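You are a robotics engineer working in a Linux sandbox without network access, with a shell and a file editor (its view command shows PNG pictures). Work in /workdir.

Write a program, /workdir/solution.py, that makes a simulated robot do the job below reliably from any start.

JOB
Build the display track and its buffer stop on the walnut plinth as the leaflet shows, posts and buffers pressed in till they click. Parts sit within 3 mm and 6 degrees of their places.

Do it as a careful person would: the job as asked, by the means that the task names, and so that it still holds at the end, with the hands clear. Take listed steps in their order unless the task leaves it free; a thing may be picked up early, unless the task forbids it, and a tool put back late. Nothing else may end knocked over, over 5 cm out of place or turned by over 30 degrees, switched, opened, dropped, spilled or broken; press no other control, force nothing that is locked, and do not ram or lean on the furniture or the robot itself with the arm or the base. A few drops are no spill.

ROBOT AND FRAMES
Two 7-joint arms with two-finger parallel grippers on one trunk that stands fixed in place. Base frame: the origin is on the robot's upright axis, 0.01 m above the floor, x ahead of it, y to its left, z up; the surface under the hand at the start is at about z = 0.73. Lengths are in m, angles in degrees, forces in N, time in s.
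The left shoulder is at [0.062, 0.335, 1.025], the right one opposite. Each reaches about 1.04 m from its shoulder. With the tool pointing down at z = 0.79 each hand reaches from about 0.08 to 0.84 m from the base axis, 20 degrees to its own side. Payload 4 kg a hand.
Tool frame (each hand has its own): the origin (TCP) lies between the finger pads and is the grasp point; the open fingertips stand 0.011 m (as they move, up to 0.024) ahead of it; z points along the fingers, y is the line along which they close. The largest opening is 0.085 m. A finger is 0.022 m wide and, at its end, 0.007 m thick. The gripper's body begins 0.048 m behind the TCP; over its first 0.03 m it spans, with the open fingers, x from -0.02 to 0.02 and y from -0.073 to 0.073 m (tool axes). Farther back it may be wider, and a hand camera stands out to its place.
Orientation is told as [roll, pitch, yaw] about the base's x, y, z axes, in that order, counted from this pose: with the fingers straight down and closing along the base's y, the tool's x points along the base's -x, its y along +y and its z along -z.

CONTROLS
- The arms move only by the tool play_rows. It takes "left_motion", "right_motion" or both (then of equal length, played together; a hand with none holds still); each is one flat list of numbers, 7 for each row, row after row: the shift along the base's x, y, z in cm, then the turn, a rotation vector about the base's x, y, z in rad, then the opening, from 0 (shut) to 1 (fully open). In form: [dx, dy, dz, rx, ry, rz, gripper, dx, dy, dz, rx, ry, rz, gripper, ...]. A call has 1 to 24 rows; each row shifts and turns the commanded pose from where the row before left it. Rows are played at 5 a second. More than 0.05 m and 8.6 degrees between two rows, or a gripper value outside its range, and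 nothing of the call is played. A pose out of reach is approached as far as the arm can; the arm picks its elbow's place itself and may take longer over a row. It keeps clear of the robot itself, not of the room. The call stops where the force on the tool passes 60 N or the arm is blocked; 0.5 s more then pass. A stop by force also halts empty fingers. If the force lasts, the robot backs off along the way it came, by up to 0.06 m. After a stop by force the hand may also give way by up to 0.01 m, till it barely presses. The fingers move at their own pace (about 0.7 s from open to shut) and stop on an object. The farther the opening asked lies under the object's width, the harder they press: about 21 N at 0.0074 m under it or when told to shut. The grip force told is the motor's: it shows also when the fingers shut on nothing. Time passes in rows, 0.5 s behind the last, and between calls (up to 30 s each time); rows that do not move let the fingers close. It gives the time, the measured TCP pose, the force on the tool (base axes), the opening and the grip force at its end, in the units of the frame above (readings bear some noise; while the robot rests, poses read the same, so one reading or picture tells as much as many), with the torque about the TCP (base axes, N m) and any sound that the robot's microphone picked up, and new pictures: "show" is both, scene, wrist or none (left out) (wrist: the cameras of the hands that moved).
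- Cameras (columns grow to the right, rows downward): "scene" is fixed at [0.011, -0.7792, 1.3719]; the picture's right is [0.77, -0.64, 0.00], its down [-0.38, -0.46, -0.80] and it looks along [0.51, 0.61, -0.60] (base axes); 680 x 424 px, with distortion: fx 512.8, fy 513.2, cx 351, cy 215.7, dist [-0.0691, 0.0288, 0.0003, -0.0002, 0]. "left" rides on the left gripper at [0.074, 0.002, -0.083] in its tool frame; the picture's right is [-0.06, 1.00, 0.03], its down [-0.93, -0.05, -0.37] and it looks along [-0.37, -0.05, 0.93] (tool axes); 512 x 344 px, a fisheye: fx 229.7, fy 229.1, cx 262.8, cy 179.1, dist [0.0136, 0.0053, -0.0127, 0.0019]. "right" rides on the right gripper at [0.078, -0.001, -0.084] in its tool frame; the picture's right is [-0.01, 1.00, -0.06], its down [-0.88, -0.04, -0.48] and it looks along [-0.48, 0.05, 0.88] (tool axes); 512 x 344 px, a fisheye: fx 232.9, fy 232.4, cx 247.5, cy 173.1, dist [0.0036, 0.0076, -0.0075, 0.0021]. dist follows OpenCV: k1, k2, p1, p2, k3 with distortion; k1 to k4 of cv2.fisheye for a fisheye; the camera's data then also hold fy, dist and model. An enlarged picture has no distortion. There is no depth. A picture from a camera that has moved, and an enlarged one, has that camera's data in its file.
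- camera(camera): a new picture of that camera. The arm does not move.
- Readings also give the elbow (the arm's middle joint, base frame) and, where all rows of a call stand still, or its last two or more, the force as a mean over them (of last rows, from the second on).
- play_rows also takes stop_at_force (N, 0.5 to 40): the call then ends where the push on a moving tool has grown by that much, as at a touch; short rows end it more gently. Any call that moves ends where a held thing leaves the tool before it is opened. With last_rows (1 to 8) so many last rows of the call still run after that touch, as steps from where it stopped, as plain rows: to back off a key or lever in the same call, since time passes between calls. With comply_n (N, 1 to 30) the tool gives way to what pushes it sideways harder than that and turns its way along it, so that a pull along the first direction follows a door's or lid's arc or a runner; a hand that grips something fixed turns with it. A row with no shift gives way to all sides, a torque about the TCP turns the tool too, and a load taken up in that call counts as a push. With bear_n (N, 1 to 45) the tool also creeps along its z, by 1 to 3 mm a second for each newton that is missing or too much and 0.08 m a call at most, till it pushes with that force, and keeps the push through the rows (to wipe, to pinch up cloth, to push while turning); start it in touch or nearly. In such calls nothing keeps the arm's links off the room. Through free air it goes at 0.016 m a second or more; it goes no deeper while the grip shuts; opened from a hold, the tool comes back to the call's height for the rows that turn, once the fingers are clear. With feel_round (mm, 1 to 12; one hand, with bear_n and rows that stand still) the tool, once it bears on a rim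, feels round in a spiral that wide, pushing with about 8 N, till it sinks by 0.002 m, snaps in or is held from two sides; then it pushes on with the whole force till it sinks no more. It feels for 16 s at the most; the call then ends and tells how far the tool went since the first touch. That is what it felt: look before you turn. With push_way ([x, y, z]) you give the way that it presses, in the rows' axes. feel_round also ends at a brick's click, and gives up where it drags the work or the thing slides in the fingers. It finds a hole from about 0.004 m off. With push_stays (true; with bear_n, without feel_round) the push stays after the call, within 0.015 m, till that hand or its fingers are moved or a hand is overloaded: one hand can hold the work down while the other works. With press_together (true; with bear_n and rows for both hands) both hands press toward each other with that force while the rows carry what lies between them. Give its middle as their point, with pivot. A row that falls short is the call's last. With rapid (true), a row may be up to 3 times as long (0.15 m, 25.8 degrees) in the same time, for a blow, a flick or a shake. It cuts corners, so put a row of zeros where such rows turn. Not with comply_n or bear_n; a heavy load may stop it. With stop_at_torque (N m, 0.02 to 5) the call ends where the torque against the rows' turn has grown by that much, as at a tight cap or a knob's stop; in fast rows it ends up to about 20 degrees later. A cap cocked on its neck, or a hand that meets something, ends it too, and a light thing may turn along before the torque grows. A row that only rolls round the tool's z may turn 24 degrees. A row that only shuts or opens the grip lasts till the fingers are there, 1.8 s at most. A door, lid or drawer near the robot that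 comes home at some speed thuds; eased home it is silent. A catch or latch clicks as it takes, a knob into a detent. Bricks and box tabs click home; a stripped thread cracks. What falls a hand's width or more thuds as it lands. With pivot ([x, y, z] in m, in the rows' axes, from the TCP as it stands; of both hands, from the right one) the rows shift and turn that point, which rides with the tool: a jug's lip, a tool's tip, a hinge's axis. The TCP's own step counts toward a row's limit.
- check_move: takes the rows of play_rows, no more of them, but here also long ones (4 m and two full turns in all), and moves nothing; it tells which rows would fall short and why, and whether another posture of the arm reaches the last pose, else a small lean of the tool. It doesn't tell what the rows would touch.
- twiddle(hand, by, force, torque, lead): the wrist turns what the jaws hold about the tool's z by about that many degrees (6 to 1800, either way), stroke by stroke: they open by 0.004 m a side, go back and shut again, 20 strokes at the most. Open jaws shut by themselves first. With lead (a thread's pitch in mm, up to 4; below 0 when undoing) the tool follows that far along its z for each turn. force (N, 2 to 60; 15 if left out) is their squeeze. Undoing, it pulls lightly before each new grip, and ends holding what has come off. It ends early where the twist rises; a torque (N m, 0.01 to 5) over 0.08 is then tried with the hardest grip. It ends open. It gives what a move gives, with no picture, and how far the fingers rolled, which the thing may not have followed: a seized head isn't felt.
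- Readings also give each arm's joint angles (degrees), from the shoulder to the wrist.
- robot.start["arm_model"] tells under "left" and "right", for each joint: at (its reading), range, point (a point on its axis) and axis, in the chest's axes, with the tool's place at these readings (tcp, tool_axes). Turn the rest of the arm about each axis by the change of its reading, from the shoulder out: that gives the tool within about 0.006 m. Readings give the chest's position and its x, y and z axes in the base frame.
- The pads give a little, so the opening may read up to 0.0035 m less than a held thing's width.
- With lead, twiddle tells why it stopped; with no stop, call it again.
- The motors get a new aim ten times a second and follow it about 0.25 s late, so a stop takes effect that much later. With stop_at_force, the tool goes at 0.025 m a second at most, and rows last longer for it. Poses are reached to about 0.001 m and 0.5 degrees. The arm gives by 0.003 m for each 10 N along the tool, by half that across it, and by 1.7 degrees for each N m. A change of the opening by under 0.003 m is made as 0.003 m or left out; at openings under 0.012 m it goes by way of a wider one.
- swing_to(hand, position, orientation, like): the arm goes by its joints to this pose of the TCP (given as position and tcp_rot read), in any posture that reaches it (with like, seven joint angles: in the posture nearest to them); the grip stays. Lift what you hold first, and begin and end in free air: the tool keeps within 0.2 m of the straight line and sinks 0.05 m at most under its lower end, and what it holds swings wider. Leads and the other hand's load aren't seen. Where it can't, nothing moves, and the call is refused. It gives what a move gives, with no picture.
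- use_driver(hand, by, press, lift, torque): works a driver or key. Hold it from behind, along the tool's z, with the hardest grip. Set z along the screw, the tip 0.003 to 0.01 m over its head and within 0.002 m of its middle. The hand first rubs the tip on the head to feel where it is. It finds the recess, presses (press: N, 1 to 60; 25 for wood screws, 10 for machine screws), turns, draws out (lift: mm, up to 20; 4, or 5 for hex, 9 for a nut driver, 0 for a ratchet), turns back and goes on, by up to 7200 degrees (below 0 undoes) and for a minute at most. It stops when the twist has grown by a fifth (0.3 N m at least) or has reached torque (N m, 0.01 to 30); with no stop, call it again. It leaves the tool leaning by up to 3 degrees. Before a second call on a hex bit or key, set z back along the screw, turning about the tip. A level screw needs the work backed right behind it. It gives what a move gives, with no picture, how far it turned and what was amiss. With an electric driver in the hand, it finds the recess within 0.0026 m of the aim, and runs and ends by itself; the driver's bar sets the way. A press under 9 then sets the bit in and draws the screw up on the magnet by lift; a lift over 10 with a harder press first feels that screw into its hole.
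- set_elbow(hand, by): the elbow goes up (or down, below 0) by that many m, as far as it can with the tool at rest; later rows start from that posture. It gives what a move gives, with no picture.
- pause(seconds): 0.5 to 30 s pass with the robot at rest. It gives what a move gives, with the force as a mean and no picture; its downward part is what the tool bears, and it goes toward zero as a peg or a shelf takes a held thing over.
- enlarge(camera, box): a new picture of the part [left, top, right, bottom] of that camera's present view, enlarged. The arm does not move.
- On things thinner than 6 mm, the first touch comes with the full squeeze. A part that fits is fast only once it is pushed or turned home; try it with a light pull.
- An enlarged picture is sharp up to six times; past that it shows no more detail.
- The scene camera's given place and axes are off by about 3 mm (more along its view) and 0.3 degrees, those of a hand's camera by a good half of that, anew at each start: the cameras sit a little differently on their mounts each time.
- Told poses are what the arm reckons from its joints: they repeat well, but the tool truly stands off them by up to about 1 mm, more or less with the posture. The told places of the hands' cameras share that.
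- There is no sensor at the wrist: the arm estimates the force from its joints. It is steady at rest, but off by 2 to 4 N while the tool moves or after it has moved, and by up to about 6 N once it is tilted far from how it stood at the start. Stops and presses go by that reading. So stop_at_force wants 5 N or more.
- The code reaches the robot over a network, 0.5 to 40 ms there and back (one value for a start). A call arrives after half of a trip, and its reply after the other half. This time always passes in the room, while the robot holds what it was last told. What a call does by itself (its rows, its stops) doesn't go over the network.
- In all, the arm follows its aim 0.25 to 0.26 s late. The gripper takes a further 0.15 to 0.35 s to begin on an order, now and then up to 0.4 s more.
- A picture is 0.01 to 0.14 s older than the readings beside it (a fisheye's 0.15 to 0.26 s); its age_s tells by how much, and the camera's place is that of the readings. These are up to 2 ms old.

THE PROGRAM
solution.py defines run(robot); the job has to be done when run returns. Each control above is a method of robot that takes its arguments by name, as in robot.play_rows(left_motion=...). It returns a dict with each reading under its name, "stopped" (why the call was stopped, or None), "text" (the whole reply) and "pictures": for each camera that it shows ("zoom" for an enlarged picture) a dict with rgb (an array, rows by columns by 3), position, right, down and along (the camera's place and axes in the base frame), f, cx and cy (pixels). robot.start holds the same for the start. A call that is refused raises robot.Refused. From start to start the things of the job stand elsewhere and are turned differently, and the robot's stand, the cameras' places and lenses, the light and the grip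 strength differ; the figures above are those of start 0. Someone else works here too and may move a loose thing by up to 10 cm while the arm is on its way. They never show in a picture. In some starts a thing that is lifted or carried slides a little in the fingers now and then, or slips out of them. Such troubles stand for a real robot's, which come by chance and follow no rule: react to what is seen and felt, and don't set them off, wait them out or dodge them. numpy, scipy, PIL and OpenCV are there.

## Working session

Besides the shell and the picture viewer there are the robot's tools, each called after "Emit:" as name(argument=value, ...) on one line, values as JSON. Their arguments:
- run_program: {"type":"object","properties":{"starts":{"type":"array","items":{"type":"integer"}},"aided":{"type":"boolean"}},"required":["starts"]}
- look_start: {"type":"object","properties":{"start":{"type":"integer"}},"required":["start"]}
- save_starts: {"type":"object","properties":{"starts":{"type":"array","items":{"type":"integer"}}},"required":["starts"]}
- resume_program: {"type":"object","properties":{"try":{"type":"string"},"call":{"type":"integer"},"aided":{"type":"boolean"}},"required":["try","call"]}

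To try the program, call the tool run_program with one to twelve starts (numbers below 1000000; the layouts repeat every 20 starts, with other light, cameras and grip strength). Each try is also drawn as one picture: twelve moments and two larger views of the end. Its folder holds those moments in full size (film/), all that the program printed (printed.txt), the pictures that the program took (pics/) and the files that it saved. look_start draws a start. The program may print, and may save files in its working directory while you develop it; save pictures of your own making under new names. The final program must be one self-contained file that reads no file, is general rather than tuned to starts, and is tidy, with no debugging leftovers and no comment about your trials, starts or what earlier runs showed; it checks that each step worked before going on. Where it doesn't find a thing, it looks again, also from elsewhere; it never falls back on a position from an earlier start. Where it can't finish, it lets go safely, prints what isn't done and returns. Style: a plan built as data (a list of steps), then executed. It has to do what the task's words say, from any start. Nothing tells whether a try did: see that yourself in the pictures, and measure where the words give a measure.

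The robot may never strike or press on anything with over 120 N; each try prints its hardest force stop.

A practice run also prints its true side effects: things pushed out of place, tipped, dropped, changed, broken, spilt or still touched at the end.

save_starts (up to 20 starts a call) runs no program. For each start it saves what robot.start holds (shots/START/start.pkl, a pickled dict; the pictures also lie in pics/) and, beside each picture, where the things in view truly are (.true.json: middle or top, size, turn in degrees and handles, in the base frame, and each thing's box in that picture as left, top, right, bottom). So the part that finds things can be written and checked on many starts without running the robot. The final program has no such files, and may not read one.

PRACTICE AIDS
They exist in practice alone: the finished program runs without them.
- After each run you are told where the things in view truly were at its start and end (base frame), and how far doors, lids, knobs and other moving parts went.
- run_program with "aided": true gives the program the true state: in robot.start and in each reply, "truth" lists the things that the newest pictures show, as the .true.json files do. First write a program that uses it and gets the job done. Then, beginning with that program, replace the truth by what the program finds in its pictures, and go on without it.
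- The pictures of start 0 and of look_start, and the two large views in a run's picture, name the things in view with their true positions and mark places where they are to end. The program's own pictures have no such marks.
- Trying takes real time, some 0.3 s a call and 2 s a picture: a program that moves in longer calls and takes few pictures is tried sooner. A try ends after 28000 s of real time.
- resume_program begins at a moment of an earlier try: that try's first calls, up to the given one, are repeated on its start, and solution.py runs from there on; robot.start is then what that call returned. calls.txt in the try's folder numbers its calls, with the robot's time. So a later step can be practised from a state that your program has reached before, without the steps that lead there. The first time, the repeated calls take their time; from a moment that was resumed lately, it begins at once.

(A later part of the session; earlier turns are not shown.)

View /tmp/m.png

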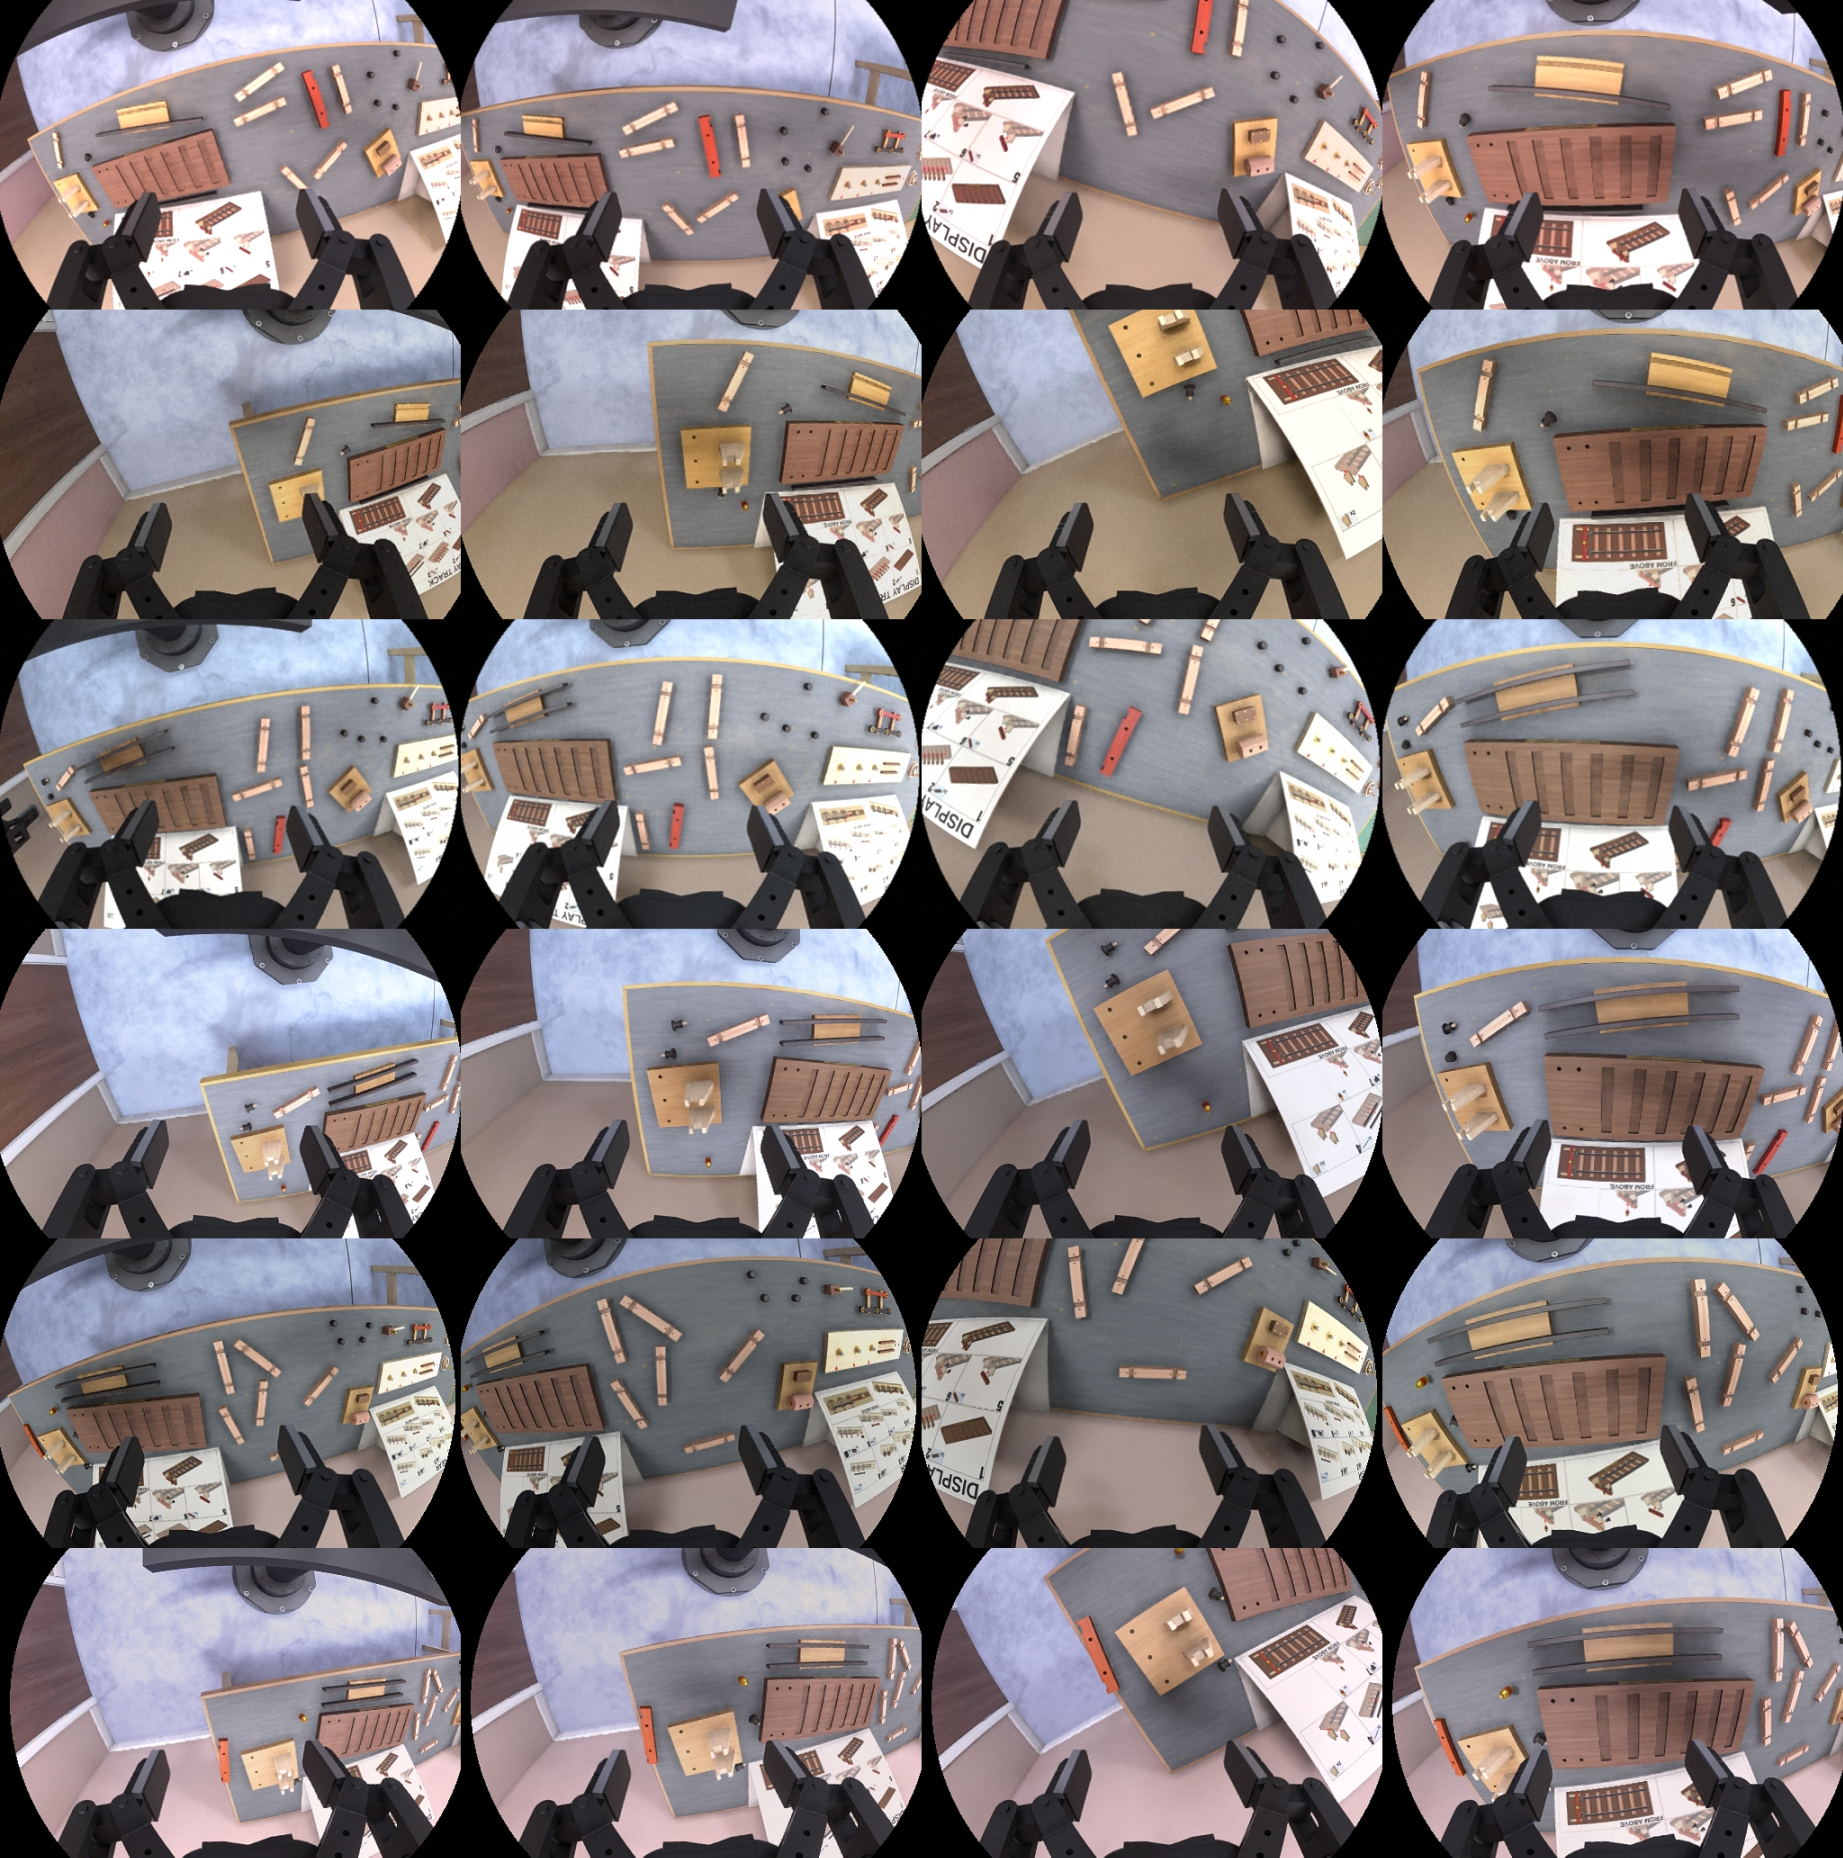

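```bash
cd /workdir && wc -l src/*.py dev/*.py && cat src/00_head.py src/10_shapes.py
```

```text
   91 src/00_head.py
  227 src/10_shapes.py
  187 src/20_vision.py
  181 src/30_arm.py
   33 dev/dbg.py
   24 dev/e1.py
   39 dev/e2.py
   25 dev/e3.py
   46 dev/xlib.py
  853 total
"""Builds the display track and its buffer stop on the walnut plinth.

The hand cameras find every part by fitting its edges to enlarged pictures.
PLAN lists the leaflet's steps; each one is fetched, fitted and then checked.
"""
import itertools
from dataclasses import dataclass, field
from functools import lru_cache

import cv2
import numpy as np
from scipy.spatial import ConvexHull
from scipy.spatial.transform import Rotation

MM = 0.001
HANDS = ("left", "right")
X, Y, Z = np.eye(3)


class Setback(Exception):
    """One attempt at a step did not work; the step may be tried again."""


# --------------------------------------------------------------------------
# Poses: 4 x 4 matrices, lengths in metres, angles in degrees
# --------------------------------------------------------------------------

def frame(place=(0, 0, 0), axes=np.eye(3)):
    pose = np.eye(4)
    pose[:3, :3], pose[:3, 3] = axes, place
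    return pose


def turn(axis, degrees):
    return frame(axes=Rotation.from_rotvec(np.radians(degrees) * unit(axis)).as_matrix())


def unit(vector):
    return vector / (np.linalg.norm(vector, axis=-1, keepdims=True) + 1e-12)


def inverse(pose):
    return frame(-pose[:3, :3].T @ pose[:3, 3], pose[:3, :3].T)


def apply(pose, points):
    return points @ pose[:3, :3].T + pose[:3, 3]


def shifted(pose, shift):
    return frame(pose[:3, 3] + shift, pose[:3, :3])


def turned(pose, axis, degrees, about=None):
    """The pose turned about a base-frame axis through a point (its own origin by default)."""
    about = pose[:3, 3] if about is None else about
    return frame(about) @ turn(axis, degrees) @ frame(-about) @ pose


def stepped(pose, step):
    """The pose after a step: a shift and a rotation vector, both in base axes."""
    return frame(pose[:3, 3] + step[:3], Rotation.from_rotvec(step[3:6]).as_matrix() @ pose[:3, :3])


def step_between(start, end):
    spin = Rotation.from_matrix(end[:3, :3] @ start[:3, :3].T).as_rotvec()
    return np.r_[end[:3, 3] - start[:3, 3], spin]


def apart(a, b):
    """Distance and angle between two poses."""
    step = step_between(a, b)
    return np.linalg.norm(step[:3]), np.degrees(np.linalg.norm(step[3:]))


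def angle(a, b):
    return np.degrees(np.arccos(np.clip(unit(a) @ unit(b), -1, 1)))


def heading(vector):
    return np.degrees(np.arctan2(vector[1], vector[0]))


def spread(shift, degrees):
    """Uncertainty of a pose along and about the base axes, from mm and degrees."""
    return np.r_[np.ones(3) * shift * MM, np.ones(3) * np.radians(degrees)]


FINGERS_DOWN = frame(axes=np.diag([-1.0, 1.0, -1.0]))


# --------------------------------------------------------------------------
# Shapes: drawn in mm at the kit's nominal size, then scaled
# --------------------------------------------------------------------------

class Shape:
    """A solid made of convex pieces, with the edges that a camera can see on it."""

    def __init__(self, scale=1.0, spacing=2.5):
        self.size = scale * MM
        self.spacing = spacing
        self.pieces = []
        self.planes = []
        self.points = np.zeros((0, 3))
        self.tangents = np.zeros((0, 3))
        self.flanks = []

    @property
    def corners(self):
        return np.vstack(self.pieces)

    def solid(self, corners):
        corners = np.array(corners, float) * self.size
        self.pieces.append(corners)
        self.planes.append(np.unique(ConvexHull(corners).equations.round(7), axis=0))
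        return self

    def _mark(self, points, tangents):
        self.points = np.vstack([self.points, points * self.size])
        self.tangents = np.vstack([self.tangents, unit(tangents)])
        return self

    def line(self, a, b):
        a, b = np.array(a, float), np.array(b, float)
        count = int(max(2, round(2 * np.sqrt(np.linalg.norm(b - a) / self.spacing) ** 1.3)))
        along = (np.arange(count)[:, None] + 0.75) / (count + 0.5)
        return self._mark(a + along * (b - a), np.tile(b - a, (count, 1)))

    def loop(self, corners):
        for a, b in zip(corners, corners[1:] + corners[:1]):
            self.line(a, b)
        return self

    def ring(self, centre, radius, across=(X, Y), count=12):
        phase = np.linspace(0, 2 * np.pi, count, endpoint=False)[:, None]
        u, v = across
        return self._mark(np.array(centre) + radius * (np.cos(phase) * u + np.sin(phase) * v),
                          np.cos(phase) * v - np.sin(phase) * u)

    def block(self, xs, ys, zs):
        return self.solid(list(itertools.product(xs, ys, zs)))

    def cut(self, outline, thickness):
        """The edges of a board of that thickness (along y) with that (x, z) outline."""
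        half = thickness / 2
        for y in (-half, half):
            self.loop([(x, y, z) for x, z in outline])
        for x, z in outline:
            self.line((x, -half, z), (x, half, z))
        return self

    def board(self, length, width, zs):
        x, (low, high) = length / 2, zs
        self.block((-x, x), (-width / 2, width / 2), zs)
        return self.cut([(-x, low), (x, low), (x, high), (-x, high)], width)

    def lathe(self, profile, x=0.0):
        """A turned solid along z from (radius, z) pairs."""
        phase = np.linspace(0, 2 * np.pi, 16, endpoint=False)
        for radius, z in profile:
            self.ring((x, 0, z), radius, count=int(8 + 2 * radius))
        for (r0, z0), (r1, z1) in zip(profile, profile[1:]):
            if z1 > z0:
                self.solid([(x + r * np.cos(p), r * np.sin(p), z)
                            for r, z in ((r0, z0), (r1, z1)) for p in phase])
            if r0 == r1:
                heights = np.linspace(z0 + 0.6, z1 - 0.6, int(2 + z1 - z0))
                self.flanks.append((x * self.size, r0 * self.size, heights * self.size))
        return self

    def edges(self, eye):
        """Edge points and tangents, with the outlines of round pieces as seen from the eye."""
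        points, tangents = [self.points], [self.tangents]
        for x, radius, heights in self.flanks:
            away = np.hypot(eye[0] - x, eye[1])
            if away > 2 * radius:
                for side in (-1, 1):
                    phase = np.arctan2(eye[1], eye[0] - x) + side * np.arccos(radius / away)
                    foot = np.array([x + radius * np.cos(phase), radius * np.sin(phase), 0])
                    points.append(foot + heights[:, None] * Z)
                    tangents.append(np.tile(Z, (len(heights), 1)))
        return np.vstack(points), np.vstack(tangents)

    def hides(self, points, eye, swell):
        """Which points the solid, swollen by that much, hides from the eye."""
        hidden = np.zeros(len(points), bool)
        for planes in self.planes:
            here = points @ planes[:, :3].T + planes[:, 3] - swell
            there = planes[:, :3] @ eye + planes[:, 3] - swell
            crossing = here / (here - there + 1e-15)
            enter = np.where(here > 0, np.where(there > 0, 2, crossing), 0).max(axis=1)
            leave = np.where((here <= 0) & (there > 0), crossing, 1).min(axis=1)
            hidden |= enter < leave
        return hidden

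    def distance(self, points):
        """A lower bound on each point's distance from the solid; negative inside."""
        return np.min([(points @ p[:, :3].T + p[:, 3]).max(axis=-1) for p in self.planes], axis=0)

    @lru_cache(maxsize=None)
    def skin(self, pitch):
        """Points all over the surface, about a pitch apart."""
        cloud = []
        for corners in self.pieces:
            for a, b, c in corners[ConvexHull(corners).simplices]:
                count = int(max(np.linalg.norm([a - b, b - c, c - a], axis=1)) / pitch) + 1
                i, j = np.array([(i, j) for i in range(count + 1) for j in range(count + 1 - i)]).T
                cloud.append(a + np.outer(i / count, b - a) + np.outer(j / count, c - a))
        cloud = np.vstack([self.corners] + cloud)
        return cloud[np.unique(np.floor(cloud / pitch), axis=0, return_index=True)[1]]


POCKETS = (-140, -96, -52, -8, 36, 80)
POCKET_DEPTH = 4
PEG = [(2, -9), (3, -7.8), (3, 0)]


def plinth_shape(scale):
    shape = Shape(scale, 6).board(340, 140, (-20, 0))
    for x in POCKETS:
        shape.loop([(x + a * 8.4, b * 56.4, 0) for a, b in ((-1, -1), (1, -1), (1, 1), (-1, 1))])
    for x, y in itertools.product((120, 148), (-52, 52)):
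        shape.ring((x, y, 0), 3.15)
    return shape


def sleeper_shape(scale):
    shape = Shape(scale).block((-56, 56), (-8, 8), (-8, 2))
    for xs in ((-56, -40.2), (-31.8, 31.8), (40.2, 56)):
        shape.block(xs, (-8, 8), (-8, 8))
    half = [(56, -8), (56, 8), (40.2, 8), (39.3, 2), (32.7, 2), (31.8, 8)]
    shape.cut(half + [(-x, z) for x, z in half[::-1]], 16)
    for x in (-43, -29, 29, 43):
        shape.ring((x, 0, 8.1), 1.2, count=10)
    return shape


def rail_shape(scale):
    return Shape(scale, 1.5).board(264, 6, (-9, 4)).board(264, 8, (4, 9))


def post_shape(scale):
    shape = Shape(scale)
    for outline in ([(-24, 0), (24, 0), (24, 11), (9.8, 52), (-24, 52)],
                    [(-24, 0), (-17.3, 0), (-17.3, 66), (-24, 66)],
                    [(-2.7, 11), (24, 11), (5, 66), (-2.7, 66)]):
        shape.solid([(x, y, z) for x, z in outline for y in (-6, 6)])
    shape.cut([(-24, 0), (24, 0), (24, 11), (5, 66), (-2.7, 66), (-2.7, 52),
               (-17.3, 52), (-17.3, 66), (-24, 66)], 12)
    return shape.lathe(PEG, -14).lathe(PEG, 14)


def beam_shape(scale):
    shape = Shape(scale).block((-66, 66), (-7, 7), (-7, 11))
    for xs in ((-66, -58.3), (-45.7, 45.7), (58.3, 66)):
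        shape.block(xs, (-7, 7), (-11, 11))
    half = [(66, 11), (66, -11), (58.3, -11), (58.3, -7), (45.7, -7), (45.7, -11)]
    shape.cut(half + [(-x, z) for x, z in half[::-1]], 14)
    for x in (-30, 30):
        shape.ring((x, 7, 0), 3.2, (X, Z), 16)
    return shape.ring((0, 0, 11), 3.2, count=16)


def buffer_shape(scale):
    return Shape(scale).lathe(PEG + [(7.5, 0), (7.5, 2), (6, 3), (6, 12), (10, 13), (10, 16), (7, 17.5)])


def lantern_shape(scale):
    shape = Shape(scale).lathe(PEG + [(7, 0), (7, 19), (2.5, 24), (2.5, 28)])
    return shape.ring((0, 0, 6), 7, count=22).ring((0, 0, 15), 7, count=22)


def holder_shape(scale):
    shape = Shape(scale, 5).board(130, 130, (-16, 0))
    for y in (-50, 0, 50):
        shape.ring((42, y, 0), 3.4)
    return shape


def rest_shape(scale):
    return Shape(scale, 4).board(120, 58, (-12, 0))


def leaflet_shape(scale):
    """The leaning board and its stand; the origin is the middle of its foot, x points behind it."""
    shape = Shape(scale, 4).loop([(0, -200, 3), (0, 200, 3), (134, 200, 253), (134, -200, 253)])
    return shape.solid([(x, y, z) for x, z in ((0, 0), (0, 3), (134, 253), (184, 0)) for y in (-200, 200)])


def wrist_shape(camera):
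    """The gripper's body, the wrist and both cameras on it, with room to spare."""
    shape = Shape().lathe([(50, -365), (50, -190), (43, -150), (43, -95)])
    shape.solid([(x, y * side, z) for x in (-23, 23) for y, z in ((25, -46), (46, -80), (46, -96)) for side in (-1, 1)])
    shape.block((-60, -28), (-23, 23), (-126, -77)).block((30, 85), (-50, 50), (-175, -128))
    x, y, z = camera / MM
    return shape.block((35, x + 28), (y - 21, y + 21), (z - 45, z + 9))


@lru_cache(maxsize=None)
def finger_shape(opening):
    """The fingers and their links in the tool frame, at an opening in whole mm."""
    shape, gap, tip = Shape(), opening / 2, fingertip(opening * MM) / MM
    knuckle = 64 + min(10, 0.17 * opening)
    for side in (-1, 1):
        shape.block((-11, 11), (side * gap, side * (gap + 7)), (tip - 38, tip))
        shape.block((-8, 8), (side * (gap + 6), side * (gap + 13.5)), (tip - 42, tip - 6))
        shape.solid([(x, side * y, z) for x in (-18, 18) for y, z in
                     ((gap + 1, tip - 38), (gap + 13, tip - 38), (7, -84), (19, -84))])
        shape.solid([(x, side * y, z) for x in (-15, 15) for y, z in
                     ((gap + 10, tip - 39), (gap + 30, tip - 45), (knuckle, tip - 89), (knuckle, tip - 97), (30, -84))])
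    return shape


def fingertip(opening):
    """How far the fingertips stand ahead of the TCP at that opening."""
    return np.sqrt(0.0572 ** 2 - (opening / 2 - 0.0055) ** 2) - 0.0329
```

```bash
cd /workdir && cat src/20_vision.py src/30_arm.py
```

```text
# --------------------------------------------------------------------------
# Vision: pictures, and fitting shapes to the edges in them
# --------------------------------------------------------------------------

@dataclass(eq=False)
class Thing:
    kind: str
    shape: Shape
    pose: np.ndarray

    @property
    def place(self):
        return self.pose[:3, 3]

    @property
    def corners(self):
        return apply(self.pose, self.shape.corners)

    @property
    def middle(self):
        corners = self.shape.corners
        return apply(self.pose, (corners.min(axis=0) + corners.max(axis=0)) / 2)

    def at(self, pose):
        return Thing(self.kind, self.shape, pose)

    def distance(self, points):
        return self.shape.distance(apply(inverse(self.pose), points))

    def hides(self, points, eye, swell):
        back = inverse(self.pose)
        return self.shape.hides(apply(back, points), apply(back, eye), swell)


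@dataclass
class Mount:
    """The correction to a hand camera's told pose, in the camera's own frame."""
    offset: np.ndarray = field(default_factory=frame)
    doubt: float = 4 * MM


class View:
    """One picture from a hand camera, with whatever rode on that hand at the time."""

    def __init__(self, picture, mount, riders):
        self.picture, self.mount, self.riders = picture, mount, riders
        axes = np.array([picture["right"], picture["down"], picture["along"]]).T
        self.told = frame(picture["position"], Rotation.from_matrix(axes).as_matrix())
        self.image = picture["rgb"].astype(np.float32)
        self.fisheye = picture.get("model") == "fisheye"

    @property
    def pose(self):
        return self.told @ self.mount.offset

    @property
    def eye(self):
        return self.pose[:3, 3]

    def project(self, points):
        return lens_project(self.picture, apply(inverse(self.pose), points))

    def frames(self, points, border=3):
        height, width = self.image.shape[:2]
        pixels = self.project(points)
        ahead = unit(points - self.eye) @ self.pose[:3, 2] > 0.53
        return ahead & np.all((pixels > border) & (pixels < (width - 1 - border, height - 1 - border)), axis=-1)

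    def shows(self, points, others=(), subject=None):
        """Which points lie in the picture with nothing known in front of them."""
        seen = self.frames(points)
        for thing in (*self.riders, *others):
            if thing is not subject and seen.any():
                seen[seen] = ~thing.hides(points[seen], self.eye, self.mount.doubt)
        return seen

    def sample(self, points, image=None):
        pixels = self.project(points).astype(np.float32)
        image = self.image if image is None else image
        return cv2.remap(image, pixels, None, cv2.INTER_LINEAR, borderMode=cv2.BORDER_REPLICATE)


def lens_project(lens, points):
    """Pixels of points given in the camera's frame."""
    flat, depth = points[..., :2], points[..., 2:]
    if lens.get("model") == "fisheye":
        off = np.arctan2(np.linalg.norm(flat, axis=-1, keepdims=True), depth)
        flat = unit(flat) * off * (1 + sum(k * off ** (2 * i + 2) for i, k in enumerate(lens["dist"])))
    else:
        flat = flat / np.maximum(depth, 1e-3)
    return flat * (lens["f"], lens.get("fy", lens["f"])) + (lens["cx"], lens["cy"]) - 0.5


@dataclass
class Probes:
    """Points on a thing's edges, each with the picture's edges found across it."""
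    points: np.ndarray
    normals: np.ndarray
    offsets: np.ndarray
    strengths: np.ndarray
    grain: np.ndarray

    @staticmethod
    def joined(sets):
        return Probes(*(np.concatenate(column) for column in zip(*(vars(s).values() for s in sets))))

    def match(self, moved, blur):
        """For probes moved that far along their normals: each one's best edge and its weight."""
        width = np.maximum(blur, self.grain)[:, None]
        weights = self.strengths * np.exp(-0.5 * ((self.offsets - moved[..., None]) / width) ** 2)
        best = weights.argmax(axis=-1)
        return self.offsets[np.arange(len(self.offsets)), best], weights.max(axis=-1)


def probe(thing, view, reach, others=()):
    """Looks across each visible edge point of the thing, that far to either side, for edges."""
    eye = apply(inverse(thing.pose), view.eye)
    points, tangents = thing.shape.edges(eye)
    keep = ~thing.shape.hides(points, eye, -0.12 * MM)
    points, tangents = apply(thing.pose, points[keep]), tangents[keep] @ thing.pose[:3, :3].T
    normals = np.cross(tangents, unit(points - view.eye))
    keep = view.shows(points, others) & (np.linalg.norm(normals, axis=1) > 0.3)
    points, tangents, normals = points[keep], tangents[keep], unit(normals[keep])
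    if not len(points):
        return Probes(points, normals, np.zeros((0, 4)), np.zeros((0, 4)), np.zeros(0))
    pixel = np.median(np.linalg.norm(points - view.eye, axis=1)) / view.picture["f"]
    pace = max(0.7 * pixel, reach / 25)
    count = int(max(reach / pace, 4)) + 2
    across = points[:, None] + np.arange(-count, count + 1)[:, None] * pace * normals[:, None]
    image = cv2.GaussianBlur(view.image, (0, 0), 0.5 + 0.4 * pace / pixel)
    shades = np.mean([view.sample(across + k * pace * tangents[:, None], image) for k in (-2, 0, 2)], axis=0)
    shades = 100 * np.log(shades + 50)
    slope = np.linalg.norm(shades[:, 2:] - shades[:, :-2], axis=-1)
    before, here, after = slope[:, :-2], slope[:, 1:-1], slope[:, 2:]
    peaks = np.where((here > before) & (here >= after), here, 0)
    fine = 0.5 * (after - before) / np.maximum(2 * here - before - after, 1e-6)
    where = (np.arange(2 - count, count - 1) + np.clip(fine, -0.5, 0.5)) * pace
    best = np.argsort(-peaks, axis=1)[:, :4]
    peaks, where = np.take_along_axis(peaks, best, 1), np.take_along_axis(where, best, 1)
    return Probes(points, normals, where, peaks ** 2 / (peaks ** 2 + 6.0 ** 2), np.full(len(points), 1.3 * pace))


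def settle(probes, rates, doubt, blur, tries=1, pull=0.0):
    """The change of the unknowns that lays the probes on edges best.

    rates tells how each unknown moves each probe, doubt how uncertain each unknown is,
    and pull where its expected value lies.
    """
    rates = rates * doubt
    pull = pull / doubt
    guesses = np.random.default_rng(0).uniform(-1.5, 1.5, (tries, len(doubt)))
    guesses[0] = 0
    for width in blur * np.array([1, 1, 0.7, 0.5, 0.35, 0.25, 0.15, 0]):
        offsets, weights = probes.match(guesses @ rates.T, width)
        weights = 0.15 * weights / np.maximum(width, probes.grain) ** 2
        weighted = weights[:, None, :] * rates.T
        guesses = np.linalg.solve(weighted @ rates + np.eye(len(doubt)),
                                  weighted @ offsets[..., None] + pull[:, None])[..., 0]
    merit = probes.match(guesses @ rates.T, 0)[1].sum(axis=1) - 0.5 * ((guesses - pull) ** 2).sum(axis=1)
    return guesses[merit.argmax()] * doubt


def motion_rates(probes, centre):
    return np.hstack([probes.normals, np.cross(probes.points - centre, probes.normals)])


def fit(thing, views, doubt, others=(), axes=np.eye(3)):
    """The thing moved onto its edges in the views, and the share of its edges found there.

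    doubt is the uncertainty of its pose, along and about the given axes.
    """
    centre, pose, moved = thing.middle, thing.pose, np.zeros(6)
    radius = np.linalg.norm(thing.corners - centre, axis=1).max()
    reach = 2 * np.hypot(doubt[:3].max(), radius * doubt[3:].max())
    basis = np.kron(np.eye(2), axes)
    for span, tries in ((reach, 60), (reach / 3, 1), (min(reach / 4, 1.2 * MM), 1)):
        probes = Probes.joined([probe(thing.at(pose), view, span, others) for view in views])
        if len(probes.points) < 20:
            return thing, 0.0
        rates = motion_rates(probes, centre) @ basis
        step = settle(probes, rates, doubt, span / 4, tries, -moved)
        moved += step
        change = stepped(frame(centre), basis @ step)
        pose, centre = change @ frame(-centre) @ pose, change[:3, 3]
    return thing.at(pose), probes.match(rates @ step, 0.3 * MM)[1].mean()


# --------------------------------------------------------------------------
# Arms
# --------------------------------------------------------------------------

FULL_OPENING = 85 * MM
ELBOWS = (-45, -65, -25, -5)
JOINT_SLACK = np.array([5, 5, 5, 9, 5, 4, 7])


class Linkage:
    """An arm's kinematics, for postures with the elbow up and somewhat outward."""

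    def __init__(self, model, chest):
        axes, points = unit(np.array(model["axis"])), np.array(model["point"]) + chest
        self.limits = np.array(model["range"])
        self._set_joints(axes, points)
        links = self.links(-np.array(model["at"]))
        self._set_joints(np.einsum("jab,jb->ja", links[:, :3, :3], axes),
                         np.array([apply(link, point) for link, point in zip(links, points)]))
        self.tool = links[6] @ frame(np.array(model["tcp"]) + chest, np.array(model["tool_axes"]).T)
        self.shoulder = self.points[1]
        self.span = np.linalg.norm(self.points[5] - self.shoulder)

    def _set_joints(self, axes, points):
        self.axes, self.points = axes, points
        self.twists = np.zeros((7, 4, 4))
        self.twists[:, :3, :3] = np.cross(np.eye(3), axes[:, None])
        self.twists[:, :3, 3] = np.cross(points, axes)

    def links(self, joints):
        """How far each link has moved from the straight arm."""
        radians = np.radians(joints)[..., None, None]
        links = np.eye(4) + np.sin(radians) * self.twists + (1 - np.cos(radians)) * (self.twists @ self.twists)
        for j in range(1, 7):
            links[..., j, :, :] = links[..., j - 1, :, :] @ links[..., j, :, :]
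        return links

    def wrist(self, pose):
        return apply(pose @ inverse(self.tool), self.points[5])

    def stretch(self, pose):
        return np.linalg.norm(self.wrist(pose) - self.shoulder) / self.span

    def postures(self, pose):
        """The joint angles, well inside their ranges, that give the pose: none or a few sets."""
        if self.stretch(pose) > 0.995:
            return np.zeros((0, 7))
        wrist, free = self.wrist(pose), [0, 1, 3]
        swing = heading(wrist - self.shoulder) * np.sign(self.axes[0, 2])
        joints = np.array([[swing + 0.4 * elbow, 45, elbow, 80, 0, 0, 0] for elbow in ELBOWS], float)
        for _ in range(12):
            links = self.links(joints)
            points = np.einsum("kjab,jb->kja", links[..., :3, :3], self.points) + links[..., :3, 3]
            miss = wrist - points[:, 5]
            if np.abs(miss).max() < 0.5 * MM:
                break
            axes = np.einsum("kjab,jb->kja", links[..., :3, :3], self.axes)
            rates = np.cross(axes, points[:, 5:6] - points)[:, free]
            change = np.linalg.solve(rates @ rates.transpose(0, 2, 1) + 1e-5 * np.eye(3), rates @ miss[..., None])
            joints[:, free] += np.clip(np.degrees(change[..., 0]), -25, 25)
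        basis = np.array([np.cross(self.axes[5], self.axes[4]), self.axes[5], self.axes[4]])
        rest = basis @ links[:, 3, :3, :3].transpose(0, 2, 1) @ pose[:3, :3] @ self.tool[:3, :3].T @ basis.T
        joints[:, 4:] = Rotation.from_matrix(rest).as_euler("ZYZ", degrees=True)
        joints[:, 6] *= np.sign(self.axes[4] @ self.axes[6])
        inside = (joints > self.limits[:, 0] + JOINT_SLACK) & (joints < self.limits[:, 1] - JOINT_SLACK)
        return joints[inside.all(axis=1) & (np.linalg.norm(miss, axis=1) < 2 * MM)]


class Arm:
    """One arm with its gripper and camera."""

    def __init__(self, robot, hand):
        self.robot, self.hand = robot, hand
        self.side = 1 if hand == "left" else -1
        self.linkage = Linkage(robot.start["arm_model"][hand], np.array(robot.start["chest position"]))
        self.reading = robot.start
        self.aim = self.pose
        self.jaws = min(self.width, FULL_OPENING)
        self.mount = Mount()
        self.lens = robot.start["pictures"][hand]
        self.camera = inverse(self.pose) @ View(self.lens, self.mount, []).told
        self.wrist_shape = wrist_shape(self.camera[:3, 3])
        self.load = None
        self.steady = True
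        self.clicks = 0

    @property
    def pose(self):
        tilt = Rotation.from_euler("xyz", self.reading[self.hand + "_tcp_rot"], degrees=True)
        return frame(self.reading[self.hand + "_position"], tilt.as_matrix()) @ FINGERS_DOWN

    @property
    def width(self):
        return self.reading[self.hand + "_gripper_width"]

    @property
    def force(self):
        return np.array(self.reading[self.hand + "_contact_force"])

    @property
    def joints(self):
        return np.array(self.reading[self.hand + "_joint angles"])

    def fingers(self, pose, opening):
        return Thing("fingers", finger_shape(max(0, round(opening / MM))), pose)

    def body(self, pose, opening):
        return [self.fingers(pose, opening), Thing("wrist", self.wrist_shape, pose)]

    def carried(self, pose):
        """The load, which is kept in the tool frame, as it stands with the tool at that pose."""
        return [self.load.at(pose @ self.load.pose)] if self.load else []

    def _rows(self, steps):
        return {self.hand + "_motion": [float(value) for step in steps
                                        for value in (*step[:3] * 100, *step[3:], self.jaws / FULL_OPENING)]}

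    def play(self, steps, **options):
        """Plays the steps; tells whether they all ran."""
        for first in range(0, len(steps), 24):
            batch = steps[first:first + 24]
            self.reading = self.robot.play_rows(**self._rows(batch), **options)
            self.clicks += "click" in self.reading["text"]
            self.steady = not np.any(batch[-2:]) and not options
            for step in batch:
                self.aim = stepped(self.aim, step)
            if self.reading["stopped"] or "bear_n" in options:
                self.aim, self.steady = self.pose, False
            if self.reading["stopped"]:
                return False
        return True

    def steps_through(self, poses, stride, twist=8.0):
        steps = []
        for start, end in zip([self.aim, *poses], poses):
            length, degrees = apart(start, end)
            count = int(max(length / stride, degrees / twist)) + 1
            steps += [step_between(start, end) / count] * count
        return steps

    def move(self, *poses, stride=35 * MM, rest=2, **options):
        return self.play(self.steps_through(poses, stride) + [np.zeros(6)] * rest, **options)

    def can_follow(self, poses):
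        steps = [step_between(a, b) for a, b in zip([self.aim, *poses], poses)]
        return "fall short" not in self.robot.check_move(**self._rows(steps))["text"]

    def set_jaws(self, opening):
        rows = 4 + int(abs(opening - self.width) / (25 * MM))
        self.jaws = float(np.clip(opening, 0, FULL_OPENING))
        self.play([np.zeros(6)] * rows)

    def swing(self, pose, joints):
        """Goes to the pose by the joints, in a posture like the given one; tells whether it could."""
        tilt = Rotation.from_matrix((pose @ FINGERS_DOWN)[:3, :3]).as_euler("xyz", degrees=True)
        try:
            self.reading = self.robot.swing_to(hand=self.hand, position=pose[:3, 3].tolist(),
                                               orientation=tilt.tolist(), like=joints.tolist())
        except self.robot.Refused:
            return False
        self.aim, self.steady = self.pose if self.reading["stopped"] else pose, False
        return True

    def look(self, points=None):
        """A picture from this hand once it is at rest: the whole view, or enlarged round the points."""
        if not self.steady:
            self.play([np.zeros(6)] * 2)
        if points is None:
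            picture = self.robot.camera(camera=self.hand)["pictures"][self.hand]
        else:
            camera = self.pose @ self.camera @ self.mount.offset
            pixels = lens_project(self.lens, apply(inverse(camera), points))
            size = np.array(self.lens["rgb"].shape[1::-1])
            low, high = pixels.min(axis=0), pixels.max(axis=0)
            pad = np.maximum(8, (np.array([88, 40]) - (high - low)) / 2)
            rim = np.array([0.13 * size[0], 0])
            box = np.r_[np.clip(low - pad, rim, size - rim - 40), np.clip(high + pad, rim + 40, size - rim)]
            picture = self.robot.enlarge(camera=self.hand, box=[int(edge) for edge in box])["pictures"]["zoom"]
        return View(picture, self.mount, [self.fingers(self.pose, self.width)])
```

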